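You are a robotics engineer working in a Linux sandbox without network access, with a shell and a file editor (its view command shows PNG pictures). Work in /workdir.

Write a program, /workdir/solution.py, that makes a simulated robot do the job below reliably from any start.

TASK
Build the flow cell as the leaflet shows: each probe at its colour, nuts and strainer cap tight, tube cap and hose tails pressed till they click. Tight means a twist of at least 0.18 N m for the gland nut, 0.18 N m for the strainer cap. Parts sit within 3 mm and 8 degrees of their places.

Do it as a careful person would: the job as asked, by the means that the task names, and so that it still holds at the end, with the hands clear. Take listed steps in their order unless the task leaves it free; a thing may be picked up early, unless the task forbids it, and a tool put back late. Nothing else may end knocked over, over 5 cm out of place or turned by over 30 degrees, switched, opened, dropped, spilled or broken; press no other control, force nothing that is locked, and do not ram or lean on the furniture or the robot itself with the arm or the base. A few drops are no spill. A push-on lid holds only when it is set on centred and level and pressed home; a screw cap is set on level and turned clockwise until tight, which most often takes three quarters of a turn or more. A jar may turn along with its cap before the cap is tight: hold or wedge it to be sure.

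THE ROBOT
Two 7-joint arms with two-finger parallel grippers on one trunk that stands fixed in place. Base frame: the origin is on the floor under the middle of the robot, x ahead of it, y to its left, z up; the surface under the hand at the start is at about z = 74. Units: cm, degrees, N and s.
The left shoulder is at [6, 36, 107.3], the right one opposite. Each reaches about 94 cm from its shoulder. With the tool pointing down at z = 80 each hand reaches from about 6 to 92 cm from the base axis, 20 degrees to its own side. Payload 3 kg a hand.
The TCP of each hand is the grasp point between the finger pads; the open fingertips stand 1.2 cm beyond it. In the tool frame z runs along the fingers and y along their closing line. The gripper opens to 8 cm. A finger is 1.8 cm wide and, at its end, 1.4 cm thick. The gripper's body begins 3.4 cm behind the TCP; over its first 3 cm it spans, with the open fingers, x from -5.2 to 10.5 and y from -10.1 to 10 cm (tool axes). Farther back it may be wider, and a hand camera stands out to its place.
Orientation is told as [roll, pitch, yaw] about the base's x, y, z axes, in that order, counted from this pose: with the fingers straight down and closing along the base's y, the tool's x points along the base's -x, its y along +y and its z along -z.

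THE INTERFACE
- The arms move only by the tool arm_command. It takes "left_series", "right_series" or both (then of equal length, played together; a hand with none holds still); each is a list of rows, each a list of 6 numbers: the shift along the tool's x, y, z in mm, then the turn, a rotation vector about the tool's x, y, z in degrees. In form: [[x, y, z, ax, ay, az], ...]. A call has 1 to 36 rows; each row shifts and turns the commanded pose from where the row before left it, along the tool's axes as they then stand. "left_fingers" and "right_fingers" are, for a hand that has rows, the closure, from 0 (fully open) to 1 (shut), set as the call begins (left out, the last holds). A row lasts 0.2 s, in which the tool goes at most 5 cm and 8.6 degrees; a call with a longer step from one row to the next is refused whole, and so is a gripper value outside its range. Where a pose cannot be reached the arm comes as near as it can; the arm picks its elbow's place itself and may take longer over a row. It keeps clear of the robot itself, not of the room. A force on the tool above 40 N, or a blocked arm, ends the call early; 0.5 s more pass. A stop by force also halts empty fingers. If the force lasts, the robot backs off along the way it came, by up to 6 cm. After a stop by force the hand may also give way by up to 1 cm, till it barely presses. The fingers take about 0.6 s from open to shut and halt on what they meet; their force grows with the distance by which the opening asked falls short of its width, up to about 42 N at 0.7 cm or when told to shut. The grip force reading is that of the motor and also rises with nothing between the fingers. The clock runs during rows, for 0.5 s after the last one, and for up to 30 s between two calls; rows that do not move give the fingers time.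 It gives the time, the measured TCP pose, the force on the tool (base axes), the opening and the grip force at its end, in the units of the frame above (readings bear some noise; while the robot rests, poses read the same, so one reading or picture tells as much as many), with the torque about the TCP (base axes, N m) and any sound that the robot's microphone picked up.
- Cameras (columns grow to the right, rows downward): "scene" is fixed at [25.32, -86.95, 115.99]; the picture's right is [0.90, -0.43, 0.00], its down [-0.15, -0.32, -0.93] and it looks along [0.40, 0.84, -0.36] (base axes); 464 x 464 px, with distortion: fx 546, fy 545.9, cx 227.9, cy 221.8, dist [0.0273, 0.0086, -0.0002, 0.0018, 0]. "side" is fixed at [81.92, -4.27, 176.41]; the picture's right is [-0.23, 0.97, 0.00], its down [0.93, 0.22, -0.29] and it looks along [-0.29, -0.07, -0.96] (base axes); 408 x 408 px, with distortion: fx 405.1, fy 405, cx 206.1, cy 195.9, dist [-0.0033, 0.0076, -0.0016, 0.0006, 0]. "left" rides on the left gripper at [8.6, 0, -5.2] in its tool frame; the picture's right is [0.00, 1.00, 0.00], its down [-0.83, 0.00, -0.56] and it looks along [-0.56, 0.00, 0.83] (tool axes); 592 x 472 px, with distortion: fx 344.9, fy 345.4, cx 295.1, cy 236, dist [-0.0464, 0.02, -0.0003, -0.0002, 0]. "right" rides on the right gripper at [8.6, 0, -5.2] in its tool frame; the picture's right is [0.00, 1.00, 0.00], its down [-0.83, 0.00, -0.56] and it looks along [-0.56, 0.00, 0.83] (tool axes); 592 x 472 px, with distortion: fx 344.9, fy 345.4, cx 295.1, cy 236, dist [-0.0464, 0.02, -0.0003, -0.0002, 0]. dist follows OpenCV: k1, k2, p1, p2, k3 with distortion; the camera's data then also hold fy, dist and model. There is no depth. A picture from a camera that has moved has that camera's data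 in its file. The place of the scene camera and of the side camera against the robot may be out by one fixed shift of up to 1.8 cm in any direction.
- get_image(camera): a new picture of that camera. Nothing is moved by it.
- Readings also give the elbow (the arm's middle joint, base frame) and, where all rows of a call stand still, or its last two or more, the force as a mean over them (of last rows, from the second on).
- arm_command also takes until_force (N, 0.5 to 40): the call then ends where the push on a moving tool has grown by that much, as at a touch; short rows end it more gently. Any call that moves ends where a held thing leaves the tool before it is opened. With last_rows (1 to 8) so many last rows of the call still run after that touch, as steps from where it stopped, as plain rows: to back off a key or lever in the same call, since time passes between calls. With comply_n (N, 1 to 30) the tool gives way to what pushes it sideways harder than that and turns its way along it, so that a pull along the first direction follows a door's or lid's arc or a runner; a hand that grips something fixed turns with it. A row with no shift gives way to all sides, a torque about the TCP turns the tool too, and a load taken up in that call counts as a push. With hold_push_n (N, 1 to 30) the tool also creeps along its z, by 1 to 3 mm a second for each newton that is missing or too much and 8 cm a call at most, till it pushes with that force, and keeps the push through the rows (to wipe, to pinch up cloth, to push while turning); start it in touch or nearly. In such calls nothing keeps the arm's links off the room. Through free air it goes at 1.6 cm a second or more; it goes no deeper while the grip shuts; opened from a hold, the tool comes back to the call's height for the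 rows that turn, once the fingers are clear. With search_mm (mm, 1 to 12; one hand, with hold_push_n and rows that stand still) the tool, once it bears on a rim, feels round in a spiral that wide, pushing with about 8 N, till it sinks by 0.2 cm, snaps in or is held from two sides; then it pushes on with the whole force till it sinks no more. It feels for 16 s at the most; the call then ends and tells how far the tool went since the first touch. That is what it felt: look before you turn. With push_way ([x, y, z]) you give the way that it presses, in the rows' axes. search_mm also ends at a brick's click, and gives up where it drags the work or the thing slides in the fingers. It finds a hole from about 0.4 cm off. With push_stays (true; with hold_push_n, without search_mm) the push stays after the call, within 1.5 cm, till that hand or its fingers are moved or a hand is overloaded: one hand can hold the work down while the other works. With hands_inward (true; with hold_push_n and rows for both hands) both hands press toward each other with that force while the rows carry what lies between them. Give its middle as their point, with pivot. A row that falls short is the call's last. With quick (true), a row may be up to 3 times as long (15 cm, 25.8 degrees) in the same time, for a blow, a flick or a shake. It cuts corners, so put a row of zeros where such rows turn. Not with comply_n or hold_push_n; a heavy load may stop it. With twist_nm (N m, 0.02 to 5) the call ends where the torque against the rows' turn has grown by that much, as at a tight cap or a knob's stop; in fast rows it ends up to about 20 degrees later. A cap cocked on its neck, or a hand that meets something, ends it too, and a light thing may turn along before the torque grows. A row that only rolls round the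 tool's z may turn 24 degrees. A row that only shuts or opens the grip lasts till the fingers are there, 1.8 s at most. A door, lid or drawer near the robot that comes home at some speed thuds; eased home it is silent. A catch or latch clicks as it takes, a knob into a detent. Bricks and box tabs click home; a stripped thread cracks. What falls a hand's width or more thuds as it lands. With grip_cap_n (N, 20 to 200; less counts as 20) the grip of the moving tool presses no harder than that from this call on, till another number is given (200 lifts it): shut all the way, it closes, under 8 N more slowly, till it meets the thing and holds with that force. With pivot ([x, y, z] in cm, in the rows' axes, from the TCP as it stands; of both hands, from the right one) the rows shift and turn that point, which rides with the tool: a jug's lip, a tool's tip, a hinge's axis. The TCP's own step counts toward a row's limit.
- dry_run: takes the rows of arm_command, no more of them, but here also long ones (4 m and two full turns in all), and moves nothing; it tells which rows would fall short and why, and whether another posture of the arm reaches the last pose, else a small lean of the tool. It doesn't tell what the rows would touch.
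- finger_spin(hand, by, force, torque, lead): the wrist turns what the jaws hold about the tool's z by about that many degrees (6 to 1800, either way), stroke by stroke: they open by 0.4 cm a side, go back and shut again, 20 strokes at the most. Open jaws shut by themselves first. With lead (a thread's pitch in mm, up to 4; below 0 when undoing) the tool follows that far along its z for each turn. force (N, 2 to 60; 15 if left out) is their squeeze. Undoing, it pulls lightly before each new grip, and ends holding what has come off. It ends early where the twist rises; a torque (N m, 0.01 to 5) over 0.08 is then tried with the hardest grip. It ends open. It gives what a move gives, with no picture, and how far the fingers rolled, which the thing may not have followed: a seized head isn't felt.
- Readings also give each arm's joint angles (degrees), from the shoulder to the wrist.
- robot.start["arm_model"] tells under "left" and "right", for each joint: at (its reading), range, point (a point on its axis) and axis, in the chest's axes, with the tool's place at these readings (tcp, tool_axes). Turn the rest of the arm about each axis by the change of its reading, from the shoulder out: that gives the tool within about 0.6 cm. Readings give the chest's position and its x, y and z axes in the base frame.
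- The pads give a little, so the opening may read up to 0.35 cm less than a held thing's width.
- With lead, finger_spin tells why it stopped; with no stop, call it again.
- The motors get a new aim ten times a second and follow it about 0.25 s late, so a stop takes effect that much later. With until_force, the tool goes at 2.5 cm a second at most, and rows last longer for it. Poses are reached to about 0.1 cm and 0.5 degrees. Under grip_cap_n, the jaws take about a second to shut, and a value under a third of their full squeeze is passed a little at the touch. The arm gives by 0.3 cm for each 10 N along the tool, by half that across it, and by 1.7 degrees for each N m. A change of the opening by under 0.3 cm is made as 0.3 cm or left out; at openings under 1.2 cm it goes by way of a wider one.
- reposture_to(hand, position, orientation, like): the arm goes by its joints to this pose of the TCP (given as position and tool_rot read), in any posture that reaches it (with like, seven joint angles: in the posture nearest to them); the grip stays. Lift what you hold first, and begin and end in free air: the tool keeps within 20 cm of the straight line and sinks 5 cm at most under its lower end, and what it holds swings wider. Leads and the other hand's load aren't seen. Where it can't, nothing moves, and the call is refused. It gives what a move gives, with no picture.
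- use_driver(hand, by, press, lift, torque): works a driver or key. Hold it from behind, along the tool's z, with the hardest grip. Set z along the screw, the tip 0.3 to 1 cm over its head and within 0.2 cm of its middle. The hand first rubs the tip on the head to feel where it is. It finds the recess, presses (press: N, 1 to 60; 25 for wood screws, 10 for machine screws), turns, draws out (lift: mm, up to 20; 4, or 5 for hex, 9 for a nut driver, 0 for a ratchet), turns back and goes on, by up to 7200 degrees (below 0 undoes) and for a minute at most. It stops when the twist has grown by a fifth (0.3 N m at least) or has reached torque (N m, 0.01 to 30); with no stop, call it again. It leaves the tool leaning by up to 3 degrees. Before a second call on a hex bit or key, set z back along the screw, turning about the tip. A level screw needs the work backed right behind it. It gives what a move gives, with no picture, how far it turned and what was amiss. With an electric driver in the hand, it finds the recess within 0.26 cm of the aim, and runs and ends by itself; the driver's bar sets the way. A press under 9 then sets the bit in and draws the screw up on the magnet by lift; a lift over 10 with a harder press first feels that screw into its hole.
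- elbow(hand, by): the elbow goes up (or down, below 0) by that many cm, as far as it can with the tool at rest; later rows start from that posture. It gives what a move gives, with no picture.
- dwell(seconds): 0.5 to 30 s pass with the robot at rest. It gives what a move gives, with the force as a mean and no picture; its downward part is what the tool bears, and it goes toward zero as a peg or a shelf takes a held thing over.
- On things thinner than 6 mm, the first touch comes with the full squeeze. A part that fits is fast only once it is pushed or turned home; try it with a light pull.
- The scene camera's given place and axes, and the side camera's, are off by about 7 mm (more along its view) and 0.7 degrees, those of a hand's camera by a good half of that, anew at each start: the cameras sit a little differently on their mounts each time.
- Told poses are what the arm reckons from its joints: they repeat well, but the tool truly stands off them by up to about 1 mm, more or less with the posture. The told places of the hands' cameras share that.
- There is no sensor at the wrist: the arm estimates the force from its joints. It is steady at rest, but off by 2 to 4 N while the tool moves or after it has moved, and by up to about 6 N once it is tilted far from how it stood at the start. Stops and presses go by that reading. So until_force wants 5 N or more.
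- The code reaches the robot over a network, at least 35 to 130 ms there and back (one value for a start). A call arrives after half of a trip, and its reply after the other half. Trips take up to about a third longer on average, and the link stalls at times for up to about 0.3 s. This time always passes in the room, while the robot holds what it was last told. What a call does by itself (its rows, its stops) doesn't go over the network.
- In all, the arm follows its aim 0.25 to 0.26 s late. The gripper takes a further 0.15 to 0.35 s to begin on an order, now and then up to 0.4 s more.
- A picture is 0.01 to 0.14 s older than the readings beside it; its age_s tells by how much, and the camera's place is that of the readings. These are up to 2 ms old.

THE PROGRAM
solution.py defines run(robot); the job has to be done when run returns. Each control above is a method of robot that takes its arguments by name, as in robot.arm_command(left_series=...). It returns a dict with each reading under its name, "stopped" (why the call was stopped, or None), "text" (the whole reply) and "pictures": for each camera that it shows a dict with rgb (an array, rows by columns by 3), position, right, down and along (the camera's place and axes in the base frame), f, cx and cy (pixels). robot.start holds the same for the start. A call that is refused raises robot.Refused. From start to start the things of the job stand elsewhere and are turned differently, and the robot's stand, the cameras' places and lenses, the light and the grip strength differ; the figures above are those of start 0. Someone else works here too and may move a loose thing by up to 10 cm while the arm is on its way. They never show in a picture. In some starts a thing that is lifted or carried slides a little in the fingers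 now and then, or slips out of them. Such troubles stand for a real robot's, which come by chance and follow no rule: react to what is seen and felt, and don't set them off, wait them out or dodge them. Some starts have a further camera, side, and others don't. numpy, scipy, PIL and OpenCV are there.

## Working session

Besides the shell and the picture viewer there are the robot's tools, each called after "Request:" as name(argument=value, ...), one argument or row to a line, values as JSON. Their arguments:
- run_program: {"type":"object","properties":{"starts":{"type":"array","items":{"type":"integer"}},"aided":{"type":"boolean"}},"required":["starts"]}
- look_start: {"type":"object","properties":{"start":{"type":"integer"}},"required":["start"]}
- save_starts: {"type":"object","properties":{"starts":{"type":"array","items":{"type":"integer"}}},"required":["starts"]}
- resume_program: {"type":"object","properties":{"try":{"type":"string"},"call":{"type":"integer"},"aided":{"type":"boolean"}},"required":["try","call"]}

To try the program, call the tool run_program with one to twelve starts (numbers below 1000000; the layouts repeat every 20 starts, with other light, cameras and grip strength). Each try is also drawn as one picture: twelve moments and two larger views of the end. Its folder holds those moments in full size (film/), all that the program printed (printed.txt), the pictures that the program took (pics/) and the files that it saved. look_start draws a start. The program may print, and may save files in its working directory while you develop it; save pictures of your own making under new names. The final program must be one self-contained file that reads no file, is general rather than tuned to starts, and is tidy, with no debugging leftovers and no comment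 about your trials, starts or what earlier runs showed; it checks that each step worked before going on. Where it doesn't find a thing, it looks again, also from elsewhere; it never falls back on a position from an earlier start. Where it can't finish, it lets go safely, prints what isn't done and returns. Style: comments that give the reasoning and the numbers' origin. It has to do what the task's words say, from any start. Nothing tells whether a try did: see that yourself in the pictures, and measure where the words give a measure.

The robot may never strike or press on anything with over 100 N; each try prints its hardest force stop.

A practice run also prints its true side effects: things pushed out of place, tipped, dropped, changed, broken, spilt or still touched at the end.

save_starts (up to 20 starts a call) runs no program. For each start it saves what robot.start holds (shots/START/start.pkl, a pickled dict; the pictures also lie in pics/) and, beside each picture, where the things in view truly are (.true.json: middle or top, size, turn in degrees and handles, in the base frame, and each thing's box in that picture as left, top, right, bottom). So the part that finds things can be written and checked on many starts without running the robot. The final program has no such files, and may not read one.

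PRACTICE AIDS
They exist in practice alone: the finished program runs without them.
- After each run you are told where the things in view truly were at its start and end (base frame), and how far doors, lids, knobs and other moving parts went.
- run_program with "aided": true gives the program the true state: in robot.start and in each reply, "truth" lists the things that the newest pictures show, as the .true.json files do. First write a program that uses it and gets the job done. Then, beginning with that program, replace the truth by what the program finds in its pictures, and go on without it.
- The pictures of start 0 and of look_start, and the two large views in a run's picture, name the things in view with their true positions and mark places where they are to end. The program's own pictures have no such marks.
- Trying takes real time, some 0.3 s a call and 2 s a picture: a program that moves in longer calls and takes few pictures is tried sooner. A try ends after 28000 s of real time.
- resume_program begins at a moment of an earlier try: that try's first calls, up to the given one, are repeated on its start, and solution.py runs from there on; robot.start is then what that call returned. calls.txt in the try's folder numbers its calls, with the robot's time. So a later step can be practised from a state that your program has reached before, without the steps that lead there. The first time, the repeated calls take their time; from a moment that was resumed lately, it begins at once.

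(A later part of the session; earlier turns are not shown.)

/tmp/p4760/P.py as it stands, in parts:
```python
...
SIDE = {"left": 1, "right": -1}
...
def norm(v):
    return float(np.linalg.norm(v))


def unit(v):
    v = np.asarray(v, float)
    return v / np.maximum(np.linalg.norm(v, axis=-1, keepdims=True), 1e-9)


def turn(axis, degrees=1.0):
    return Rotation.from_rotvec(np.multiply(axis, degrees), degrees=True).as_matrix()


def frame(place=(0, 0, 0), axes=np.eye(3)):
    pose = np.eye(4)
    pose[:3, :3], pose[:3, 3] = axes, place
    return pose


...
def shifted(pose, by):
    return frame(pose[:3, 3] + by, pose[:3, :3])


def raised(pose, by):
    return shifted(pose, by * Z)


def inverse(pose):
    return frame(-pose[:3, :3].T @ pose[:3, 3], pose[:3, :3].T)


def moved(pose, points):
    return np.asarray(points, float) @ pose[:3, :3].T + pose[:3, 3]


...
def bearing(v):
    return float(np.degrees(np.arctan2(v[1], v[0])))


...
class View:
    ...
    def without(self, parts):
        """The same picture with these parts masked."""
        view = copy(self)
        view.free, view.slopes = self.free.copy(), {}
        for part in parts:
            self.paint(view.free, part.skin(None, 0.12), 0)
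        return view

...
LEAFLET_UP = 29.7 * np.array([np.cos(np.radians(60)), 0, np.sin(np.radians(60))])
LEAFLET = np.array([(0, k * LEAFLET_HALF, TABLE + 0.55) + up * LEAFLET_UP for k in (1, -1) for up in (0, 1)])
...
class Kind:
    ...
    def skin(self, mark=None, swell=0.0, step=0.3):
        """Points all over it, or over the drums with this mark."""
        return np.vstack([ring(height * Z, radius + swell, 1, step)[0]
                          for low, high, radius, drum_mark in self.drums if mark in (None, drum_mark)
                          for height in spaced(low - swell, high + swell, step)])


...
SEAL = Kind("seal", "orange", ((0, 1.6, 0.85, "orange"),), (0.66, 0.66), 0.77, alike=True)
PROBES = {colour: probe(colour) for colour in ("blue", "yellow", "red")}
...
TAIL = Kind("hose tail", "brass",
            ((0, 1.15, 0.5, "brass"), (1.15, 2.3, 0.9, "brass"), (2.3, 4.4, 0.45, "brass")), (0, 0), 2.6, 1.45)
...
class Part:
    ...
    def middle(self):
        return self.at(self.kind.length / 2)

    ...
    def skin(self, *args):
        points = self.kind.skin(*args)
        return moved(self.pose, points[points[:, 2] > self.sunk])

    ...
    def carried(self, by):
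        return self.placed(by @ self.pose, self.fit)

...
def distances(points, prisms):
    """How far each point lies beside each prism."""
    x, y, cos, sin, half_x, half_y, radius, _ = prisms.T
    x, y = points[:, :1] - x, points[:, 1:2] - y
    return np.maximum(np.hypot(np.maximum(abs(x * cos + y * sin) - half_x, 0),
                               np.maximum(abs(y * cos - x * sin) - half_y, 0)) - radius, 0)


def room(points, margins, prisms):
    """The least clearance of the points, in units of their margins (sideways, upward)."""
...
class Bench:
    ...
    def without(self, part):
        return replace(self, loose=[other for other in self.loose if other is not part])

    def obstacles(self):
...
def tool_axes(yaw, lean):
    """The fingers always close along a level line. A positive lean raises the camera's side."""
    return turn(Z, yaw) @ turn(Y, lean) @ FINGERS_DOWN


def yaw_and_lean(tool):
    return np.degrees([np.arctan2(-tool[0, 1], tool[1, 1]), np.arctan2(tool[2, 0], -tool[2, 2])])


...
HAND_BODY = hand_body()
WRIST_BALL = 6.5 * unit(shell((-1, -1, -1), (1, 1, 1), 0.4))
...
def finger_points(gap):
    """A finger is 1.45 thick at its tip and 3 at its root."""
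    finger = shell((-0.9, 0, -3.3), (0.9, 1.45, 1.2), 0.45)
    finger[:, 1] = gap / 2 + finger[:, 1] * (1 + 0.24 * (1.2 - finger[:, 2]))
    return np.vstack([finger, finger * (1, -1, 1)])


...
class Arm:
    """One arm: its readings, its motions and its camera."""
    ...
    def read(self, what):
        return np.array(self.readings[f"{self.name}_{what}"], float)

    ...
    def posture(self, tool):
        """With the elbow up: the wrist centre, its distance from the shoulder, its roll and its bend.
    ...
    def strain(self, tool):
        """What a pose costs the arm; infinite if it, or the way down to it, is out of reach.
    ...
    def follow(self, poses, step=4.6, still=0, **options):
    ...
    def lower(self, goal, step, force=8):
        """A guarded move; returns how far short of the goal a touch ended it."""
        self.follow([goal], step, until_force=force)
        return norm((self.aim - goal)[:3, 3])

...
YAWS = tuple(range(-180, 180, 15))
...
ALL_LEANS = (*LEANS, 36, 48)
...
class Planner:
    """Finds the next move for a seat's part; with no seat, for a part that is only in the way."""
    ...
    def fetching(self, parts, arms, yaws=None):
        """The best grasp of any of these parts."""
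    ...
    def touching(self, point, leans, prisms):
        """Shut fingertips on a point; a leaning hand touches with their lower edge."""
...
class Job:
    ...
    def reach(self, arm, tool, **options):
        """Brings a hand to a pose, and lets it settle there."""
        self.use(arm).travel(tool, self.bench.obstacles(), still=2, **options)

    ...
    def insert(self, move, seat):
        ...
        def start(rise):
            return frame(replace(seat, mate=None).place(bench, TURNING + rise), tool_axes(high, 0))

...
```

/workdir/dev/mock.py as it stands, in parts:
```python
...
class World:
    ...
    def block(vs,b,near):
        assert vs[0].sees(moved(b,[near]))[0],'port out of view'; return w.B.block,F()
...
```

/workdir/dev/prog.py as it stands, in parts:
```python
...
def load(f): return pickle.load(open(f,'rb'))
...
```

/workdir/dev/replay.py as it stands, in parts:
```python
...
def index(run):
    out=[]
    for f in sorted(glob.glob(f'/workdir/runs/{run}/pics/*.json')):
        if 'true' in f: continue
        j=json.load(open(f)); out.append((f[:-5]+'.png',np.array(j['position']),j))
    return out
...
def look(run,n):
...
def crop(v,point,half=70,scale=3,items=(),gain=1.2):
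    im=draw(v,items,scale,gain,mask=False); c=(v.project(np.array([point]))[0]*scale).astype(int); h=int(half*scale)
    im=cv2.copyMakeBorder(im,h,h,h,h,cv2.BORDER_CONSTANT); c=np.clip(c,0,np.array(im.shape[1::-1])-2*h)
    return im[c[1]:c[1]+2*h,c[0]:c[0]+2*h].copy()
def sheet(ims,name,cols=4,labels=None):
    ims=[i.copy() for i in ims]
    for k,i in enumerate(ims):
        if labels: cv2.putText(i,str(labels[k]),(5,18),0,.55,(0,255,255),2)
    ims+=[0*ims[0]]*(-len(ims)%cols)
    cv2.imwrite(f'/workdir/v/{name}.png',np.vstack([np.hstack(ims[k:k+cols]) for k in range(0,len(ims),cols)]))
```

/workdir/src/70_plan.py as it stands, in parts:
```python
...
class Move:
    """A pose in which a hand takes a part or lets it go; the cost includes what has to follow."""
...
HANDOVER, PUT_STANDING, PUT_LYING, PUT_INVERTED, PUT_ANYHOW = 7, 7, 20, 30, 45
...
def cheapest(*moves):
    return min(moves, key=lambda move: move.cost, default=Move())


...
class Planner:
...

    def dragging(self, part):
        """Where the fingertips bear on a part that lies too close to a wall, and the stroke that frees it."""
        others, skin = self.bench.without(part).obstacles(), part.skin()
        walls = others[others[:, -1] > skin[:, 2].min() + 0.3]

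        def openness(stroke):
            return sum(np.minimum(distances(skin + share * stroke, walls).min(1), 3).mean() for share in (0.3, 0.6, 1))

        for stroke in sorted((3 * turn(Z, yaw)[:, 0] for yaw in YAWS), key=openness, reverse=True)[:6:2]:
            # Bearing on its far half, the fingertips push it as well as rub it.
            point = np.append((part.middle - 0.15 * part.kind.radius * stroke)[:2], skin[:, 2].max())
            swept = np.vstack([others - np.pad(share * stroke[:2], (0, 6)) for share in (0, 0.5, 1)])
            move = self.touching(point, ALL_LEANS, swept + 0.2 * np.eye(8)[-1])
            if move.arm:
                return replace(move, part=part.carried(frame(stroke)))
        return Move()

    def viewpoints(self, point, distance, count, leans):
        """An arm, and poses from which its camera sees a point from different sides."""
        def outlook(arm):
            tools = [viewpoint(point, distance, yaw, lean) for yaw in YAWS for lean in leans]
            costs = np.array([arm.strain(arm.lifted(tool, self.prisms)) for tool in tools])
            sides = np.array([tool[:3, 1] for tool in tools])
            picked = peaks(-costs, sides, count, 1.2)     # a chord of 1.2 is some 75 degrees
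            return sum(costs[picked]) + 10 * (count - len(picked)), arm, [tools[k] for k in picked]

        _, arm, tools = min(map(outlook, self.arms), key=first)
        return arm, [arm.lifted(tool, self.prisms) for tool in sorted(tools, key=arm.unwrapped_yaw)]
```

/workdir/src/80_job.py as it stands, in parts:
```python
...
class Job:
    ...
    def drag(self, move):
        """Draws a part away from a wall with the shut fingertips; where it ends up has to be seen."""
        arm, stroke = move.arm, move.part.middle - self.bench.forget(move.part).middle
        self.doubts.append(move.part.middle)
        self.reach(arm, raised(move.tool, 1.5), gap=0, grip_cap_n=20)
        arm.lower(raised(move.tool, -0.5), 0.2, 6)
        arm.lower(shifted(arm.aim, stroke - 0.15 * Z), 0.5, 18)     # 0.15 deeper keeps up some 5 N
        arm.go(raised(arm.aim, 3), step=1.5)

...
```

```bash
cd /workdir; cat src/40_parts.py src/45_close.py
```

```text
# ------------------------------------------------------------------- parts

@dataclass(frozen=True)
class Kind:
    """A round part. Heights count from its foot, which is the end that goes in first."""
    name: str
    mark: str
    drums: tuple          # (from, to, radius, mark) of each cylinder that it is made of
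    bores: tuple          # radii of the openings in its foot and its top
    tips: float           # how far down it the fingertips may go, so that it can still be seated
    across: float = 0.0   # where it is held crosswise, so that the other hand can take its top
    alike: bool = False   # whether its ends are alike

    @property
    def length(self):
        return max(drum[1] for drum in self.drums)

    @property
    def radius(self):
        return max(drum[2] for drum in self.drums)

    @property
    def stubby(self):
        """Stubby parts stand safely on either end."""
        return self.length < 3.5 * self.radius

    def outline(self, eye):
        """Its silhouette, and the opening that faces the eye."""
        groups = {}
        for low, high, radius, mark in self.drums:
            pieces = [ring(height * Z, radius, 1, 0.2) for height in (low, high)]
            aside = np.degrees(np.arccos(min(1, radius / max(norm(eye[:2]), 1e-6))))
            for out in (turn(Z, bearing(eye) + aside)[:, 0], turn(Z, bearing(eye) - aside)[:, 0]):
                pieces.append(straight(radius * out + low * Z, radius * out + high * Z, -out, 0.2))
            groups.setdefault(mark, []).extend(pieces)
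        outline = []
        for mark, pieces in groups.items():
            points, tangents, inward = joined(pieces)
            normals = edge_normals(eye, points, tangents, inward)
            # On the silhouette, the mark is seen just to one side of the point and not to the other.
            own = np.array([drum[3] == mark for drum in self.drums] + [False])
            sides = [own[self.first_drum(eye, points + k * 0.03 * normals)] for k in (1, -1)]
            keep = sides[0] != sides[1]
            if mark:
                outline.append((mark, points[keep], (normals * np.where(sides[0], 1, -1)[:, None])[keep]))
        for height, bore, out in zip((0, self.length), self.bores, (-Z, Z)):
            if bore and angle_between(eye - height * Z, out) < 72:
                points, tangents, brighter = ring(height * Z, bore, -1, 0.2)
                outline.append(("light", points, edge_normals(eye, points, tangents, brighter)))
        return outline

    def first_drum(self, eye, points):
        """Which drum the sight line through each point meets first; -1 for none."""
        entries = np.array([drum_entry(eye, points, *drum[:3]) for drum in self.drums])
        return np.where(np.isfinite(entries.min(0)), entries.argmin(0), -1)

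    def skin(self, mark=None, swell=0.0, step=0.3):
        """Points all over it, or over the drums with this mark."""
        return np.vstack([ring(height * Z, radius + swell, 1, step)[0]
                          for low, high, radius, drum_mark in self.drums if mark in (None, drum_mark)
                          for height in spaced(low - swell, high + swell, step)])


def probe(colour):
    """A black shaft with a steel band, then a flange and a body in its colour, then a steel plug."""
    shaft = (0, 0.2, 0.42, "dark"), (0.2, 0.45, 0.6, "dark"), (0.45, 0.95, 0.6, ""), (0.95, 4.3, 0.6, "dark")
    head = (4.3, 4.55, 1.0, colour), (4.55, 8.2, 0.75, colour), (8.2, 8.9, 0.5, "")
    return Kind(colour + " probe", colour, shaft + head, (0, 0), 5.8, 3.0)


SEAL = Kind("seal", "orange", ((0, 1.6, 0.85, "orange"),), (0.66, 0.66), 0.77, alike=True)
PROBES = {colour: probe(colour) for colour in ("blue", "yellow", "red")}
NUT = Kind("nut", "dark", ((0, 2.6, 1.6, "dark"),), (1.3, 0.82), 1.45)
SCREEN = Kind("screen", "either", ((0, 5.4, 0.9, "either"),), (0.73, 0.73), 4.0, 2.3, alike=True)
CAP = Kind("strainer cap", "green", ((0, 3.07, 1.7, "green"), (3.07, 3.2, 1.57, "green")), (1.42, 0), 2.1)
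TUBE = Kind("sight tube", "cyan",
            ((0, 0.15, 0.85, "either"), (0.15, 2.6, 1.0, "either"), (2.6, 9.6, 1.0, "cyan")), (0, 0), 7.3, 4.8)
FLOAT = Kind("float", "purple", ((0, 1.8, 0.45, "purple"), (0.12, 1.68, 0.55, "purple")), (0, 0), 0.85, alike=True)
LID = Kind("tube cap", "light", ((0, 1.38, 1.35, "light"), (1.38, 1.5, 1.23, "light")), (1.03, 0), 0.35)
TAIL = Kind("hose tail", "brass",
            ((0, 1.15, 0.5, "brass"), (1.15, 2.3, 0.9, "brass"), (2.3, 4.4, 0.45, "brass")), (0, 0), 2.6, 1.45)
# A lying screen's own edges are faint; what shows is a bright ridge that fades toward them.
RIDGE = Kind("ridge", "light", ((0, 5.4, 0.55, "light"),), (0, 0), 0)
DELICATE = (SEAL, SCREEN, FLOAT)     # gripped with the least force
KINDS = (*PROBES.values(), SEAL, CAP, FLOAT, TAIL, TUBE, NUT, LID, SCREEN)


@dataclass(eq=False)
class Part:
    kind: Kind
    pose: np.ndarray
    fit: Fit = None
    sunk: float = -1.0    # below this height on it, it is hidden inside a port

    @property
    def axis(self):
        return self.pose[:3, 2]

    def at(self, height):
        return self.pose[:3, 3] + height * self.axis

    @property
    def middle(self):
        return self.at(self.kind.length / 2)

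    @property
    def upright(self):
        return self.axis[2] > 0.97

    @property
    def lying(self):
        """Or leaning by over 14 degrees."""
        return abs(self.axis[2]) < 0.97

    def skin(self, *args):
        points = self.kind.skin(*args)
        return moved(self.pose, points[points[:, 2] > self.sunk])

    def outline(self, eye):
        return [(mark, points[points[:, 2] > self.sunk], normals[points[:, 2] > self.sunk])
                for mark, points, normals in self.kind.outline(eye)]

    def placed(self, pose, fit=None):
        return Part(self.kind, pose, fit, self.sunk)

    def carried(self, by):
        return self.placed(by @ self.pose, self.fit)

    def turned(self, axes):
        return self.carried(frame(self.middle, axes) @ frame(-self.middle))

    def reversed(self):
        return self.placed(along(self.at(self.kind.length), -self.axis), self.fit)


def refit(views, part, leeway, spans, pivot=None):
    """The part fitted anew; leeway is for shifts (base axes) and tilts about a height on it."""
    pivot = part.kind.length / 2 if pivot is None else pivot
    level = along(part.at(pivot), part.axis)

    def pose_of(v):
        return shifted(level, v[:3]) @ frame(axes=turn((v[3], v[4], 0))) @ frame(-pivot * Z)

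    fit = fit_pose(views, part.outline, pose_of, np.zeros(5), leeway, spans)
    return part.placed(pose_of(fit.values), fit)


def overlap(views, part):
    """How well a coloured part's silhouette and the patch of its colour agree, from 0 to 1.

    Edges alone can be matched by a wrong pose. Colour that lies over 0.6 cm outside is not
    counted, as it may be a neighbour's; nor is a margin of one pixel, nor an opening.
    """
    kind, agreeing, wrong = part.kind, 0, 0
    if kind.mark not in SATURATION or kind is TUBE:
        return 1.0
    for view in views:
        inner, outer, ignored = (np.zeros_like(view.free) for _ in range(3))
        for low, high, radius, mark in kind.drums:
            if high > part.sunk:
                ends = [max(low, part.sunk), high]
                view.paint(inner if mark == kind.mark else ignored, moved(part.pose, rims(ends, radius)), 1)
                view.paint(outer, moved(part.pose, rims(np.add(ends, (-0.6, 0.6)), radius + 0.6)), 1)
        for height, bore, out in zip((0, kind.length), kind.bores, (-1, 1)):
            if bore and (view.eye - part.at(height)) @ part.axis * out > 0:
                view.paint(ignored, moved(part.pose, rims([height], bore)), 1)
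        ignored |= cv2.morphologyEx(inner, cv2.MORPH_GRADIENT, np.ones((3, 3), np.uint8))
        tint = view.tinted(kind.mark) * (outer > ignored)
        agreeing += np.sum(tint[inner > 0] > 0)
        wrong += np.sum(tint[inner > 0] < 0) + np.sum(tint[inner == 0] > 0)
    return agreeing / max(agreeing + wrong, 1)


def merit(views, part):
    """What speaks for a fitted pose. The glints on a hose tail make false edges, so its colour counts too."""
    return part.fit.evidence - (2 * part.fit.seen * (1 - overlap(views, part)) if part.kind is TAIL else 0)


def plainest(views, parts):
    """The first of these fitted poses, unless a later one is clearly better."""
    best = parts[0]
    for other in parts[1:]:
        if merit(views, other) > merit(views, best) + 0.1 * best.fit.seen:
            best = other
    return best


def looks_right(view, part):
    """Whether the part's own colour shows where it should; None if that is out of view."""
    kind = part.kind
    own, around = part.skin(kind.mark, -0.2), [ring(part.middle, kind.radius + 1.5, 1)[0]]
    low, high = (0, 0.75) if kind is NUT else (1.05, 9)
    # The screen is as grey as the bench: upright it shows a black bore, lying a bright ridge.
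    if kind is SCREEN and part.lying:
        own = np.array([part.at(height) for height in spaced(0.8, 4.6, 0.2)])
        aside = 0.85 * unit(np.cross(part.axis, part.middle - view.eye))
        around, low = [own + aside, own - aside], 1.12
    elif kind is SCREEN:
        own, low, high = ring(part.middle + kind.length / 2 * Z, 0.35, 1)[0], 0, 0.55
    own, *around = (view.colour(points) for points in (own, *around))
    if own is None or any(colour is None for colour in around):
        return None
    tint = own / (own.mean() + 3) - own.mean() / (own.mean() + 3)
    if kind.mark in SATURATION:
        nearest = max(SATURATION, key=lambda mark: MARKS[mark] @ tint)
        return nearest == kind.mark and 0.5 < norm(tint) / SATURATION[kind.mark] < 2
    return (norm(tint) < (0.09 if low else 0.25)
            and all(low < own.mean() / colour.mean() < high for colour in around))


def plausible(views, part):
    votes = {view: vote for view in views if (vote := looks_right(view, part)) is not None}
    right = [view for view in votes if votes[view]]
    return part.fit.share > 0.42 and len(right) >= max(1, len(votes) / 2) and overlap(right, part) > 0.5


def best_shift(views, part, shifts, blur):
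    """The best edge agreement of a loose part at any of these shifts, and the part there."""
    scores = sweep(views, part.outline, part.pose, shifts, blur)
    if part.kind is SCREEN and part.lying:
        scores += sweep(views, RIDGE.outline, part.pose, shifts, blur)
    return scores.max(), part.carried(frame(shifts[scores.argmax()]))


def propped(views, part):
    """The part tilted and shifted step by step, for as long as its edges then agree better."""
    shifts, step, score = grid(*[spaced(-0.6, 0.6, 0.2)] * 3), min(15, 70 / part.kind.length), -np.inf
    for _ in range(8):
        ways = (0 * Z, *(way * part.pose[:3, k] for k in (0, 1) for way in (step, -step)))
        better, nudged = max((best_shift(views, part.turned(turn(way)), shifts, 0.2) for way in ways), key=first)
        if better <= score:
            break
        score, part = better, nudged
    return max((refit(views, way, (0.3, 0.3, 0.3, 9, 9), (5, 3, 2)) for way in (part, part.reversed())),
               key=partial(merit, views))


def rest_axes(kind):
    """The ways in which a part can rest: upright, upside down, or lying in any direction."""
    headings = np.arange(0, 180 if kind.alike and kind.stubby else 360, 20 if kind.stubby else 10)
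    return np.array([Z, *[-Z] * (kind.stubby and not kind.alike), *(turn(Z, h)[:, 0] for h in headings)])


def best_rest(views, kind, floor_at, middle_for, axes):
    """The resting pose that best explains the pictures; middle_for(axis) says where to try."""
    shifts = grid(spaced(-1.5, 1.5, 0.15), spaced(-1.5, 1.5, 0.15), [0])
    scores, tried = zip(*(best_shift(views, Part(kind, along(middle_for(axis) - kind.length / 2 * axis, axis)),
                                     shifts, 0.11) for axis in axes))
    # Lying poses that differ by over 40 degrees are tried, and the best also end for end.
    scores = np.where(abs(axes[:, 2]) < 0.5, scores, -np.inf)
    opposed = np.where(axes @ axes[scores.argmax()] < -0.7, scores, -np.inf)
    lying = peaks(scores, axes, 3, 0.7) + peaks(opposed, axes, 1, 1)
    fitted = []
    for part in (part for k, part in enumerate(tried) if k in lying or not part.lying):
        for _ in range(2):
            lowest = part.middle[2] - (kind.radius if part.lying else kind.length / 2)
            part = Part(kind, raised(part.pose, floor_at(part.middle) - lowest))
            leeway = (0.3, 0.3, 0.25, 2 if kind.stubby else 9, 9) if part.lying else (0.3, 0.3, 0.1, 1, 1)
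            part = refit(views, part, leeway, (5, 3, 2))
        fitted.append(part)
    fitted.sort(key=partial(merit, views), reverse=True)
    found = [part for part in fitted if plausible(views, part)][:1]
    # A poor match may mean that it leans on something; it takes two pictures to tell that.
    if len(views) > 1 and len(axes) > 1 and not (found and found[0].fit.share > 0.6):
        leaning = (propped(views, part) for part in fitted[:3]
                   if part.fit.share > 0.2 and any(looks_right(view, part) for view in views))
        found += [part for part in leaning if part.fit.share > 0.5 and plausible(views, part)
                  and TABLE - 0.3 < part.skin()[:, 2].min() < max(map(floor_at, part.skin()[::9])) + 1.5]
    return plainest(views, found) if found else None


def telltales(view, kind):
    """Masks of what could belong to such a part, each with the height on it of the patch's middle."""
    scale = view.scale
    smooth = cv2.GaussianBlur(view.rgb, (0, 0), 2.2 if kind is TUBE else 1.1)
    light = smooth.mean(2)

    def opened(image, width):
        disc = cv2.getStructuringElement(cv2.MORPH_ELLIPSE, (max(2, int(width * scale)),) * 2)
        return cv2.morphologyEx(np.float32(image), cv2.MORPH_OPEN, disc)

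    if kind.mark in SATURATION:
        amount = smooth @ MARKS[kind.mark]
        mask = ((amount > 0.5 * SATURATION[kind.mark] * (light + 6))
                & (amount > 0.96 * np.linalg.norm(smooth - light[..., None], axis=2)))
        heights = [height for drum in kind.drums if drum[3] == kind.mark for height in drum[:2]]
        return [(opened(mask, 0.6 if kind is TUBE else 0.2), (min(heights) + max(heights)) / 2)]
    # Grey parts are told by their contrast to the median over some 10 cm round them.
    small = np.clip(cv2.resize(light, None, fx=0.25, fy=0.25), 0, 255).astype(np.uint8)
    ground = cv2.resize(cv2.medianBlur(small, int(scale * 1.3) * 2 + 1), view.size)
    if kind is SCREEN:
        ridges, half = np.uint8(opened(light > 1.2 * opened(light, 1.8), 0.4)), int(1.7 * scale)
        offsets = grid(*[range(-half, half + 1)] * 2).reshape(2 * half + 1, -1, 2)
        lines = [np.uint8((abs(offsets @ turn(Z, heading)[0, :2]) < 0.6) & (np.linalg.norm(offsets, axis=2) <= half))
                 for heading in range(0, 180, 8)]
        straight_ridges = np.max([cv2.morphologyEx(ridges, cv2.MORPH_OPEN, line) for line in lines], axis=0)
        return [(opened(light < 0.5 * ground, 0.5), kind.length), (straight_ridges, kind.length / 2)]
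    mask = opened(light < 0.7 * ground, 1.5) if kind is NUT else opened(light > 1.1 * ground, 1.0)
    return [(mask, kind.length / 2)]


def patch_middles(view, mask):
    _, _, stats, middles = cv2.connectedComponentsWithStats(np.uint8(mask))
    areas = stats[1:, cv2.CC_STAT_AREA] / view.scale ** 2
    return [middles[1 + k] for k in np.argsort(-areas) if 0.25 < areas[k] < 60]


def showing(views, place):
    """The three nearest views of a place; from beyond 50 cm the parts are too small."""
    near = [view for view in views if view.sees(place[None])[0] and norm(view.eye - place) < 50]
    return sorted(near, key=lambda view: norm(view.eye - place))[:3]


def find_parts(views, wanted, bench, known=(), on_block=False):
    """Loose parts other than the known ones; wanted tells how many of each kind there can be."""
    areas = {view: bench.open_area(view, on_block) for view in views}
    found = []

    def explain(part):
        for view, area in areas.items():
            view.paint(area, part.skin(None, 0.15), 0)

    def rest_under(view, pixel, kind, height):
        def middle_for(axis, level):
            above = {1: height, -1: kind.length - height}.get(round(axis[2]), kind.radius)
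            floor = level or bench.floor_at(view.at_height(pixel, TABLE + 0.3 + above))
            return view.at_height(pixel, floor + above) + (kind.length / 2 - height) * axis

        # On the block, the line of sight may meet any of its levels.
        levels = [level for level in BLOCK_LEVELS if on_block and any(
            abs(bench.floor_at(middle_for(axis, level)) - level) < 0.3 for axis in (X, -X, Y, -Y, Z))]
        near = showing(views, middle_for(Z, None)) or [view]
        # Only an upright screen shows its bore, and in a single picture much else looks like one that lies.
        sole = kind is SCREEN and len(near) < 2
        axes = rest_axes(kind)[:1 if sole or height == kind.length else None]
        rests = (best_rest(near, kind, bench.floor_at, partial(middle_for, level=level), axes)
                 for level in (None, *levels))
        return max((part for part in rests if part and part.fit.share > 0.55 * sole),
                   key=partial(merit, near), default=None)

    for part in known:
        explain(part)
    for kind in (kind for kind in KINDS if wanted.get(kind)):
        candidates = []
        masks = [(view, *telltale) for view in views for telltale in telltales(view, kind)]
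        for view, mask, height in sorted(masks, key=lambda entry: -entry[2]):
            if sum(part.fit.share > 0.6 and part.upright for part in candidates) >= wanted[kind]:
                break
            tried = []
            # Patches are taken anew after each find, so that touching parts come apart.
            while fresh := [pixel for pixel in patch_middles(view, mask * areas[view])
                            if all(norm(pixel - old) > 6 for old in tried)
                            and bench.covers(view.at_height(pixel, TABLE + 1))]:
                tried.append(fresh[0])
                if part := rest_under(view, fresh[0], kind, height):
                    candidates.append(part)
                    explain(part)
        kept = []
        for part in sorted(candidates, key=lambda part: -part.fit.evidence):
            if all(norm(part.middle - other.middle) > 0.7 * (kind.radius + other.kind.radius)
                   for other in (*known, *found, *kept)):
                kept.append(part)
        found += kept[:wanted[kind]]
    return found


def relocate(views, part, floor_at):
    """A loose part measured from close by, or None if it is no longer there."""
    kind, shifts = part.kind, grid(spaced(-1.2, 1.2, 0.1), spaced(-1.2, 1.2, 0.1), [0])
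    tried = [best_shift(views, part.turned(turn(Z, heading)), shifts, 0.08)
             for heading in ((0, -10, 10, -20, 20) if part.lying else (0,))]
    leeway = (0.3, 0.3, 0.12, 4, 4) if part.lying else (0.3, 0.3, 0.05, 1, 1)
    again = refit(views, max(tried, key=first)[1], leeway, (6, 4, 3, 2))
    found = [again] if plausible(views, again) else []

    def middle_for(axis):
        return np.append(part.middle[:2], floor_at(part.middle) + (kind.length / 2 if axis[2] else kind.radius))

    # From afar, the way in which a part lies may have been mistaken.
    if part.lying or not found or overlap(views, again) < 0.9:
        found += filter(None, [best_rest(views, kind, floor_at, middle_for, rest_axes(kind))])
    return plainest(views, found) if found else None


def refit_held(view, held):
    """A part measured in the fingers, in the tool frame; as it was, if the picture does not show it well.

    The pads leave it free only to slide and to swing in their own plane. A slide along the
    line of sight hardly shows in one picture, so it is taken to slide the way it hangs.
    """
    kind, down = held.kind, -view.tool[2, :3]
    pivot = held.at(np.clip((0.5 * Z - held.at(0)) @ held.axis, 0, kind.length))
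    # The pads shade the part's sides, so edges within 0.25 of them are left out.
    narrow = copy(view)
    narrow.gap -= 0.5
    narrow.set_mount(view.mount)

    def slid(part, v):
        shift = v[0] * down + v[1] * np.cross(Y, down) + v[2] * Y
        return view.tool @ frame(pivot + shift, turn(Y, v[3])) @ frame(-pivot) @ part.pose

    def outline(eye):
        # Against the bench the white cap may be the darker of the two.
        return [("either" if kind is LID else mark, *edge) for mark, *edge in held.outline(eye)]

    def fitted(part, swing, slide):
        leeway = (0.3, 0.02, 0.02, 1) if kind.stubby else (0.3, 0.03 + 0.1 * abs(held.axis[0]), 0.02, 3)
        fit = fit_pose([narrow], outline, partial(slid, part), (slide, 0, 0, swing), leeway, (6, 4, 3, 2))
        return part.placed(slid(part, fit.values), fit)

    def likely(part, swings, count):
        slides = spaced(-0.8, 2.0, 0.05)
        places = grid(swings, slides)
        scores = np.hstack([sweep([narrow], outline, slid(part, (0, 0, 0, swing)), -slides[:, None] * Z, 0.06)
                            for swing in swings])
        return [fitted(part, *places[k]) for k in peaks(scores, places * (0.03, 1), count, 0.4)]

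    best = plainest([view], [fitted(held, 0, 0), *likely(held, [0], 2)])
    # A swing shows only faintly: it takes a bright colour to tell it, and a clearly better match.
    if kind in (SEAL, TAIL) and (agreement := overlap([view], best)) < 0.93:
        swung = [part for way in ((held, held.reversed()) if kind is TAIL else (held,))
                 for part in likely(way, spaced(-45, 45, 15 if kind.stubby else 5), 6)
                 if part.fit.share > 0.35 and overlap([view], part) > max(0.85, agreement + 0.06)]
        best = max([best, *swung], key=partial(merit, [view]))
    return best.carried(inverse(view.tool)) if best.fit.share > 0.35 and overlap([view], best) > 0.7 else held


def find_in_port(views, part, depth):
    """A part at its place in a port, or up to depth above it; None if it is not there."""
    shifts = grid([0], [0], spaced(-0.2, depth, 0.1))
    scores = sweep(views, part.outline, part.pose, shifts, 0.08)
    fits = [refit(views, part.placed(raised(part.pose, rise)), (0.04, 0.04, 0.3, 1.5, 1.5), (6, 4, 3, 2))
            for rise in (0, shifts[scores.argmax(), 2])]
    # One that seems to be deeper than it can go is leaning away from the camera.
    fits = [fit for fit in fits if plausible(views, fit) and fit.middle[2] > part.middle[2] - 0.25]
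    # A hose tail that lies across its socket has edges much like those of one that stands in it.
    fits = [fit for fit in fits if fit.kind is not TAIL or overlap(views, fit) > 0.85]
    return max(fits, key=partial(merit, views), default=None)


def refit_block(views, block, near):
    """The block fitted to its edges within 9 cm of a place on it, where the camera errs alike."""
    def outline(eye):
        (mark, points, normals), = block_outline(eye, 0.3)
        keep = np.linalg.norm(points - near, axis=1) < 9
        return [(mark, points[keep], normals[keep])]

    def pose_of(v):
        return block @ frame(near) @ flat(*v) @ frame(-np.array(near))

    fit = fit_pose(views, outline, pose_of, np.zeros(3), (0.3, 0.3, 0.4), (10, 6, 4, 3, 2))
    return pose_of(fit.values), fit
```

```bash
cd /workdir; cat dev/t51.py; ls runs; ls runs/* | head -60; cat dev/prog.py dev/replay.py
```

```text
from replay import *
st=load('data/20/start.pk')
for R,n,kind in (('141',731,TAIL),('140',160,SEAL),('124',185,PROBES['red'])):
    v=look('016_start'+R,n); b=v.bench; arms=[Arm(None,h,dict(st)) for h in SIDE]
    part=min((p for p in b.loose if p.kind is kind),key=lambda p:norm(p.middle-{'141':(76.2,-4.1,75),'140':(52,-13.7,76),'124':(82.8,-13.6,75)}[R]))
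    seat=[s for s in v.seats if s.kind is kind][-1]; pl=Planner(arms,b,seat); t0=time.time()
    m=pl.fetching([part],arms); print(R,part.middle,'fetch',m.cost,m.arm and (m.arm.name,yaw_and_lean(m.tool),endwise(m.held)),'%.1fs'%(time.time()-t0))
    t0=time.time(); print('  blockers',[p.kind.name for p in pl.blockers([part])] if not m.arm else '-','%.1fs'%(time.time()-t0))
    t0=time.time(); m=pl.dragging(part); print('  drag',m.cost,m.arm and (m.arm.name,m.tool[:3,3],yaw_and_lean(m.tool),m.part.middle-part.middle),'%.1fs'%(time.time()-t0))
    if m.arm:
        b2=replace(b,loose=[q for q in b.loose if q is not part]+[m.part]); m=Planner(arms,b2,seat).fetching([m.part],arms); print('  then',m.cost,m.arm and yaw_and_lean(m.tool))
002_start0
003_start2
004_start1
004_start3
004_start5
004_start7
005_start4
006_start11
006_start17
006_start2
007_start41
007_start42
007_start43
007_start44
007_start46
007_start47
007_start48
007_start49
007_start50
007_start55
008_start20
008_start21
008_start22
008_start23
008_start24
008_start25
008_start26
008_start27
008_start28
008_start29
008_start41
008_start44
009_start30
009_start31
009_start32
009_start33
009_start34
009_start35
009_start36
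009_start37
009_start38
009_start39
010_start56
010_start57
010_start58
010_start59
010_start60
010_start61
011_start62
011_start63
011_start64
011_start65
011_start67
011_start69
012_start70
012_start71
012_start72
012_start73
013_start74
013_start75
013_start76
013_start77
014_start100
014_start101
014_start106
014_start108
014_start110
014_start111
014_start112
014_start113
014_start114
014_start115
014_start116
014_start117
015_start120
015_start122
015_start123
015_start133
015_start135
015_start137
015_start138
015_start139
016_start124
016_start125
016_start127
016_start129
016_start140
016_start141
016_start146
016_start152
runs/002_start0:
calls.txt
film
film.png
leaf00.pkl
leaf01.pkl
leaf02.pkl
leaf03.pkl
leaf10.pkl
leaf11.pkl
leaf12.pkl
leaf13.pkl
pics
printed.txt
solution.py

runs/003_start2:
b-12.pkl
b-6.pkl
b0.pkl
b12.pkl
b6.pkl
c-12.pkl
c0.pkl
c12.pkl
calls.txt
film
film.png
float.pkl
nut.pkl
pics
printed.txt
probes.pkl
seal.pkl
seal2.pkl
solution.py
tail_a.pkl
tail_b.pkl
top.pkl
top2.pkl
tray.pkl
tube.pkl

runs/004_start1:
calls.txt
film
film.png
hand-45.pkl
hand0.pkl
hand135.pkl
hand45.pkl
hand90.pkl
left_c0.pkl
left_c1.pkl
left_c2.pkl
left_c3.pkl
left_s0.pkl
left_s1.pkl
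pics
printed.txt
"""loads src/*.py into one module P"""
import glob,types,sys,pickle,time,numpy as np,cv2
sys.path.insert(0,'/workdir/dev')
from mont import mont
src=''.join(open(f).read() for f in sorted(glob.glob('/workdir/src/*.py')))
import os; os.makedirs(f'/tmp/p{os.getpid()}',exist_ok=True); open(f'/tmp/p{os.getpid()}/P.py','w').write(src); sys.path.insert(0,f'/tmp/p{os.getpid()}'); sys.dont_write_bytecode=True
import P
from P import *
np.set_printoptions(precision=2,suppress=True,linewidth=190)
def load(f): return pickle.load(open(f,'rb'))
def start(s): return load(f'/workdir/data/{s}/start.pk')
def view(f,mount=TOLD_MOUNT):
    d=load(f); h='left' if 'left' in f.split('/')[-1] else 'right' if 'right' in f.split('/')[-1] else None
    if h is None: h=min(('left','right'),key=lambda h:norm(np.array(d['last'][h+'_position'])-d['pic']['position']))
    v=View(d['pic'],mount,d['last'][h+'_finger_gap']); v.truth=d.get('truth'); v.hand=h; return v
def draw(v,items,scale=1.5,gain=1.2,mask=True):
    im=np.clip(v.rgb[:,:,::-1]*gain,0,255).astype(np.uint8)
    if mask: im[v.free==0]=im[v.free==0]//2+np.uint8([40,0,0])
    im=cv2.resize(im,None,fx=scale,fy=scale,interpolation=cv2.INTER_CUBIC)
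    for outline,pose,*c in items:
        ic=v.to_camera@pose
        for mark,pts,n in traced(outline,ic):
            for p in v.lens(moved(ic,pts)):
                if abs(p).max()<5000: cv2.circle(im,tuple((((p+.5)*scale-.5)*16).astype(int)),14,c[0] if c else (0,255,0),-1,cv2.LINE_AA,4)
    return im
NAMES={'probe seal':SEAL,'acidity probe':PROBES['blue'],'oxygen probe':PROBES['yellow'],'conductivity probe':PROBES['red'],'gland nut':NUT,'strainer screen':SCREEN,'strainer cap':CAP,'sight tube':TUBE,'meter float':FLOAT,'tube cap':LID,'hose tail':TAIL}
WANT={'left':{SEAL:3,NUT:3,**{k:1 for k in PROBES.values()}},'right':{SCREEN:1,CAP:1,TUBE:1,FLOAT:1,LID:1,TAIL:2}}
def bench_of(s):
    cal=load('/workdir/dev/cal.pkl'); T={**load('/workdir/dev/trays20.pkl'),**load('/workdir/dev/trays30.pkl')}
    return Bench(flat(*cal[s,'left'][1][:3]),flat(*T[s,'leftL']),{h:flat(*T[s,h]) for h in SIDE})
def state(p): return 'U' if p.upright else 'L' if p.lying else 'I'
from prog import *
import json,glob,functools
from PIL import Image
KN={k.name:k for k in KINDS}
@functools.lru_cache(None)
def index(run):
    out=[]
    for f in sorted(glob.glob(f'/workdir/runs/{run}/pics/*.json')):
        if 'true' in f: continue
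        j=json.load(open(f)); out.append((f[:-5]+'.png',np.array(j['position']),j))
    return out
def pp(t): return None if t is None else Part(KN[t[0]],t[1],None,t[2])
def look(run,n):
    d=load(f'/workdir/runs/{run}/look{n:04d}.pk'); pic=dict(d['pic'])
    ns=sorted(int(f[-7:-3]) for f in glob.glob(f'/workdir/runs/{run}/look*.pk'))
    I=[e for e in index(run) if not e[0].split('/')[-1].startswith('000')]
    e=I[ns.index(n)] if len(I)==len(ns) else min(I,key=lambda e:norm(e[1]-pic['position']))
    assert norm(e[1]-pic['position'])<.03
    pic['rgb']=np.array(Image.open(e[0]).convert('RGB'))
    v=View(pic,d['mount'],d['gap'],d['offset']); v.truth=d['truth']; v.hand=d['hand']; v.held=pp(d['held']); v.file=e[0]
    seats=leaflet_steps(['blue','yellow','red']); v.seats=seats
    v.bench=Bench(d['block'],d['leaflet'],d['trays'],[pp(t) for t in d['loose']],{seats[k]:pp(t) for k,t in d['fitted'].items()})
    return v
def crop(v,point,half=70,scale=3,items=(),gain=1.2):
    im=draw(v,items,scale,gain,mask=False); c=(v.project(np.array([point]))[0]*scale).astype(int); h=int(half*scale)
    im=cv2.copyMakeBorder(im,h,h,h,h,cv2.BORDER_CONSTANT); c=np.clip(c,0,np.array(im.shape[1::-1])-2*h)
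    return im[c[1]:c[1]+2*h,c[0]:c[0]+2*h].copy()
def sheet(ims,name,cols=4,labels=None):
    ims=[i.copy() for i in ims]
    for k,i in enumerate(ims):
        if labels: cv2.putText(i,str(labels[k]),(5,18),0,.55,(0,255,255),2)
    ims+=[0*ims[0]]*(-len(ims)%cols)
    cv2.imwrite(f'/workdir/v/{name}.png',np.vstack([np.hstack(ims[k:k+cols]) for k in range(0,len(ims),cols)]))
```

```bash
cd /workdir; cat > dev/t52.py <<'E'
from replay import *
st=load('data/20/start.pk')
R,n,kind='141',731,TAIL
v=look('016_start'+R,n); b=v.bench; arms=[Arm(None,h,dict(st)) for h in SIDE]
part=min((p for p in b.loose if p.kind is kind),key=lambda p:norm(p.middle-(76.2,-4.1,75)))
print('part',part.middle,part.axis,'in leaflet',moved(inverse(b.leaflet),part.middle),'in block',moved(inverse(b.block),part.middle), 'leaflet yaw',bearing(b.leaflet[:3,0]),'block',b.block[:3,3],bearing(b.block[:3,0]))
print(LEAFLET,LEAFLET_UP)
others=b.without(part).obstacles(); point=np.append(part.middle[:2],part.skin()[:,2].max())
for arm in arms:
  for lean in ALL_LEANS:
    for yaw in YAWS:
        touch=np.array([-0.9*np.sign(lean),0,1.2]); tool=frame(point-tool_axes(yaw,lean)@touch,tool_axes(yaw,lean))
        s=arm.strain(tool)
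        body=np.vstack([moved(tool,HAND_BODY),arm.posture(tool)[0]+WRIST_BALL])
        r=room(body,(0.9,0.35),others); f=room(moved(tool,finger_points(0.0)),(0.3,0.03),others)
        if r>0.1 and f>0.1: print(arm.name,yaw,lean,round(s,2),round(r,2),round(f,2))
sheet([crop(v,part.middle,150,2)],'t52',1)
E
python3 dev/t52.py
```

```text
part [76.08 -4.07 75.11] [0.12 0.99 0.04] in leaflet [ -1.35 -17.68  75.11] in block [ -5.26 -11.58  75.11] leaflet yaw -8.380415216639154 block [65.65  3.2   0.  ] 79.56588937890874
[[  0.    21.    74.55]
 [ 14.85  21.   100.27]
 [  0.   -21.    74.55]
 [ 14.85 -21.   100.27]] [14.85  0.   25.72]
left -180 36 0.61 1.25 2.02
left -150 36 0.81 0.35 0.72
left 165 36 1.21 1.05 2.15
right -180 36 0.96 1.25 2.02
right -150 36 inf 0.35 0.72
right 165 36 0.44 1.32 2.15
```

```bash
cd /workdir; cat > dev/t53.py <<'E'
from replay import *
st=load('data/20/start.pk')
for R,n,kind in (('141',731,TAIL),('140',160,SEAL),('124',185,PROBES['red'])):
    v=look('016_start'+R,n); b=v.bench; arms=[Arm(None,h,dict(st)) for h in SIDE]
    part=min((p for p in b.loose if p.kind is kind),key=lambda p:norm(p.middle-{'141':(76.2,-4.1,75),'140':(52,-13.7,76),'124':(82.8,-13.6,75)}[R]))
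    seat=[s for s in v.seats if s.kind is kind][-1]; pl=Planner(arms,b,seat)
    print(R,part.middle,part.axis,'in leaflet',moved(inverse(b.leaflet),part.middle), 'yaw',bearing(b.leaflet[:3,0]))
    others, skin = b.without(part).obstacles(), part.skin()
    walls = others[others[:, -1] > skin[:, 2].min() + 0.3]
    def openness(stroke): return sum(np.minimum(distances(skin + share * stroke, walls).min(1), 3).mean() for share in (0.3, 0.6, 1))
    for L in (4,2):
      for yaw in range(-180,180,30):
        stroke=L*turn(Z,yaw)[:,0]; t0=time.time()
        point = np.append((part.middle - 0.45 * part.kind.radius * unit(stroke))[:2], skin[:, 2].max())
        swept = np.vstack([others - np.pad(share * stroke[:2], (0, 6)) for share in (0, 0.5, 1)])
        m = pl.touching(point, ALL_LEANS, swept + 0.2 * np.eye(8)[-1]); t1=time.time()-t0
        if m.arm:
            p2=part.carried(frame(stroke)); b2=replace(b,loose=[q for q in b.loose if q is not part]+[p2]); m2=Planner(arms,b2,seat).fetching([p2],arms)
            print('  ',L,yaw,'open %.1f'%openness(stroke),'cost %.1f'%m.cost,yaw_and_lean(m.tool),'then %.1f'%m2.cost,'%.1fs'%t1)
        else: print('  ',L,yaw,'open %.1f'%openness(stroke),'-','%.1fs'%t1)
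E
python3 dev/t53.py
```

```text
141 [76.08 -4.07 75.11] [0.12 0.99 0.04] in leaflet [ -1.35 -17.68  75.11] yaw -8.380415216639154
   4 -180 open 7.0 - 0.6s
   4 -150 open 7.6 - 0.6s
   4 -120 open 6.5 cost 11.0 [165.  36.] then inf 0.6s
   4 -90 open 3.1 cost 11.8 [165.  36.] then 20.0 0.6s
   4 -60 open 0.9 - 0.6s
   4 -30 open 0.3 - 0.6s
   4 0 open 0.2 - 0.6s
   4 30 open 0.4 - 0.6s
   4 60 open 1.3 - 0.6s
   4 90 open 4.8 cost 6.1 [-180.   36.] then inf 0.5s
   4 120 open 7.4 - 0.6s
   4 150 open 7.1 - 0.6s
   2 -180 open 7.1 - 0.6s
   2 -150 open 6.6 - 0.6s
   2 -120 open 5.1 cost 7.0 [-180.   36.] then inf 0.5s
   2 -90 open 3.2 cost 6.1 [165.  36.] then inf 0.5s
   2 -60 open 1.6 - 0.6s
   2 -30 open 1.0 - 0.6s
   2 0 open 0.9 - 0.6s
   2 30 open 1.2 - 0.6s
   2 60 open 2.4 - 0.6s
   2 90 open 4.3 cost 6.2 [165.  36.] then inf 0.5s
   2 120 open 6.1 cost 12.7 [-180.   36.] then inf 0.6s
   2 150 open 7.0 - 0.6s
140 [ 51.95 -13.75  76.3 ] [-0.01  0.01  1.  ] in leaflet [-26.02  -9.1   76.3 ] yaw -1.2820670835962757
   4 -180 open 0.7 - 0.4s
   4 -150 open 0.4 - 0.4s
   4 -120 open 0.3 - 0.4s
   4 -90 open 0.2 - 0.4s
   4 -60 open 0.2 - 0.4s
   4 -30 open 0.5 - 0.4s
   4 0 open 2.4 cost 3.4 [-90.  12.] then inf 0.2s
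   4 30 open 6.0 cost 3.1 [-90.  12.] then 1.2 0.2s
   4 60 open 7.3 cost 4.0 [-90.  12.] then 1.1 0.2s
   4 90 open 5.9 cost 5.8 [-90.  12.] then 1.2 0.3s
   4 120 open 2.7 - 0.4s
   4 150 open 0.9 - 0.4s
   2 -180 open 1.4 - 0.4s
   2 -150 open 1.0 - 0.4s
   2 -120 open 0.8 - 0.4s
   2 -90 open 0.6 - 0.4s
   2 -60 open 0.7 - 0.4s
   2 -30 open 1.3 - 0.4s
   2 0 open 2.6 cost 3.3 [-90.  12.] then inf 0.2s
   2 30 open 4.5 cost 3.1 [-90.  12.] then 1.7 0.2s
   2 60 open 5.4 cost 4.0 [-90.  12.] then 2.1 0.2s
   2 90 open 4.8 cost 5.8 [-90.  12.] then 4.0 0.3s
   2 120 open 3.2 - 0.4s
   2 150 open 2.0 - 0.4s
124 [ 82.68 -13.47  75.05] [ 0.39 -0.92 -0.07] in leaflet [-2.03  2.68 75.05] yaw 14.247562207496141
   4 -180 open 8.8 cost 6.1 [-180.   36.] then inf 0.1s
   4 -150 open 8.8 cost 6.1 [-180.   36.] then inf 0.1s
   4 -120 open 8.6 cost 4.5 [ 30. -24.] then inf 0.1s
   4 -90 open 7.4 cost 3.8 [ 15. -12.] then inf 0.1s
   4 -60 open 3.8 cost 5.9 [ 15. -24.] then inf 0.1s
   4 -30 open 1.5 - 0.2s
   4 0 open 0.9 - 0.2s
   4 30 open 0.9 - 0.2s
   4 60 open 1.6 - 0.2s
   4 90 open 4.0 cost 4.8 [ 15. -24.] then inf 0.1s
   4 120 open 7.5 cost 3.8 [ 15. -12.] then inf 0.1s
   4 150 open 8.6 cost 6.0 [-180.   36.] then inf 0.1s
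   2 -180 open 8.2 cost 6.1 [-180.   36.] then inf 0.1s
   2 -150 open 8.2 cost 6.1 [-180.   36.] then inf 0.1s
   2 -120 open 7.8 cost 4.5 [ 30. -24.] then inf 0.1s
   2 -90 open 6.7 cost 3.8 [ 15. -12.] then inf 0.1s
   2 -60 open 4.8 cost 4.7 [ 30. -24.] then inf 0.1s
   2 -30 open 3.2 cost 9.3 [ 15. -24.] then inf 0.2s
   2 0 open 2.5 - 0.2s
   2 30 open 2.5 - 0.2s
   2 60 open 3.3 cost 7.4 [ 15. -24.] then inf 0.2s
   2 90 open 4.9 cost 4.4 [ 15. -24.] then inf 0.1s
   2 120 open 6.8 cost 3.8 [ 15. -12.] then inf 0.1s
   2 150 open 7.9 cost 6.0 [-180.   36.] then inf 0.1s
```

```bash
cd /workdir; python3 - <<'E'
import sys,re; sys.path.insert(0,'dev'); from ed import sub
s=open('src/70_plan.py').read()
a=s.index('    def dragging(self, part):'); b=s.index('    def viewpoints(')
sub(70,s[a:b],'''    def dragging(self, part):
        """Where the fingertips meet a part that lies too close to a wall, and where that takes it.

        They push it from behind. Where they do not fit there, they bear on its far half and rub
        it along, which is less sure. The best stroke ends in the open, with a grasp to follow.
        """
        rest, skin, best = self.bench.without(part), part.skin(), Move()
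        others = rest.obstacles()
        walls = others[others[:, -1] > skin[:, 2].min() + 0.3]
        for heading in range(0, 360, 30):
            way = turn(Z, heading)[:, 0]
            swept = np.vstack([others - np.pad(gone * way[:2], (0, 6)) for gone in (0, 2, 4)])
            behind = (part.middle - skin) @ way
            for cost, back, height in ((0, behind.max() + 1.8, skin[:, 2].min() + 0.25),
                                       (20, 0.45 * part.kind.radius, skin[:, 2].max() - 0.4)):
                move = self.touching(np.append((part.middle - back * way)[:2], height), ALL_LEANS, swept)
                if move.arm:
                    freed = part.carried(frame(4 * way))
                    ahead = Planner(self.arms, replace(rest, loose=rest.loose + [freed]), self.seat)
                    cost += move.cost + min(ahead.fetching([freed], self.arms).cost, 2 * PUT_ANYHOW)
                    cost -= 10 * np.minimum(distances(freed.skin(), walls).min(1), 10).mean() ** 0.5
                    best = cheapest(best, replace(move, cost=cost, part=freed))
                    break
        return best

''')
sub(80,'''        self.reach(arm, raised(move.tool, 1.5), gap=0, grip_cap_n=20)
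        arm.lower(raised(move.tool, -0.5), 0.2, 6)
        arm.lower(shifted(arm.aim, stroke - 0.15 * Z), 0.5, 18)     # 0.15 deeper keeps up some 5 N
''','''        self.reach(arm, raised(move.tool, 3.5), gap=0, grip_cap_n=20)
        arm.lower(raised(move.tool, 0.15), 0.25, 6)
        arm.lower(shifted(arm.aim, stroke - 0.15 * Z), 0.5, 18)     # on top of it, 0.15 deeper keeps up some 5 N
''')
E
cat >> dev/t51.py <<'E'
        for k in range(3):
            if m.arm: break
            part=b2.loose[-1]; t0=time.time(); m=Planner(arms,b2,seat).dragging(part); print('  drag',m.cost,m.arm and (m.arm.name,m.tool[:3,3],yaw_and_lean(m.tool),m.part.middle-part.middle),'%.1fs'%(time.time()-t0))
            if not m.arm: break
            b2=replace(b2,loose=b2.loose[:-1]+[m.part]); m=Planner(arms,b2,seat).fetching([m.part],arms); print('  then',m.cost,m.arm and yaw_and_lean(m.tool))
E
python3 dev/t51.py
```

```text
141 [76.08 -4.07 75.11] fetch inf None 1.3s
  blockers [] 1.3s
  drag 41.21597377659333 ('right', array([76.11, -3.67, 77.1 ]), array([165.,  36.]), array([ 0., -4.,  0.])) 20.3s
  then 20.00880521981854 [ 59.2 -14.1]
140 [ 51.95 -13.75  76.3 ] fetch inf None 0.6s
  blockers [] 0.6s
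  drag 11.55454346136493 ('left', array([ 51.76, -13.45,  78.08]), array([-90.,  12.]), array([2.  , 3.46, 0.  ])) 10.0s
  then 1.1217570704665496 [-60.   0.]
124 [ 82.68 -13.47  75.05] fetch inf None 0.6s
  blockers [] 0.5s
  drag 87.29957996147549 ('right', array([ 83.29, -19.39,  75.65]), array([ 15., -12.]), array([0., 4., 0.])) 10.3s
  then inf None
  drag 100.56048026193592 ('right', array([82.93, -9.07, 77.16]), array([-165.,   36.]), array([-2.  , -3.46,  0.  ])) 7.2s
  then inf None
  drag 16.271636296162807 ('right', array([ 81.07, -12.71,  76.86]), array([15.,  0.]), array([-3.46, -2.  ,  0.  ])) 11.4s
  then 16.081841059647992 [-55.26  -8.04]
```

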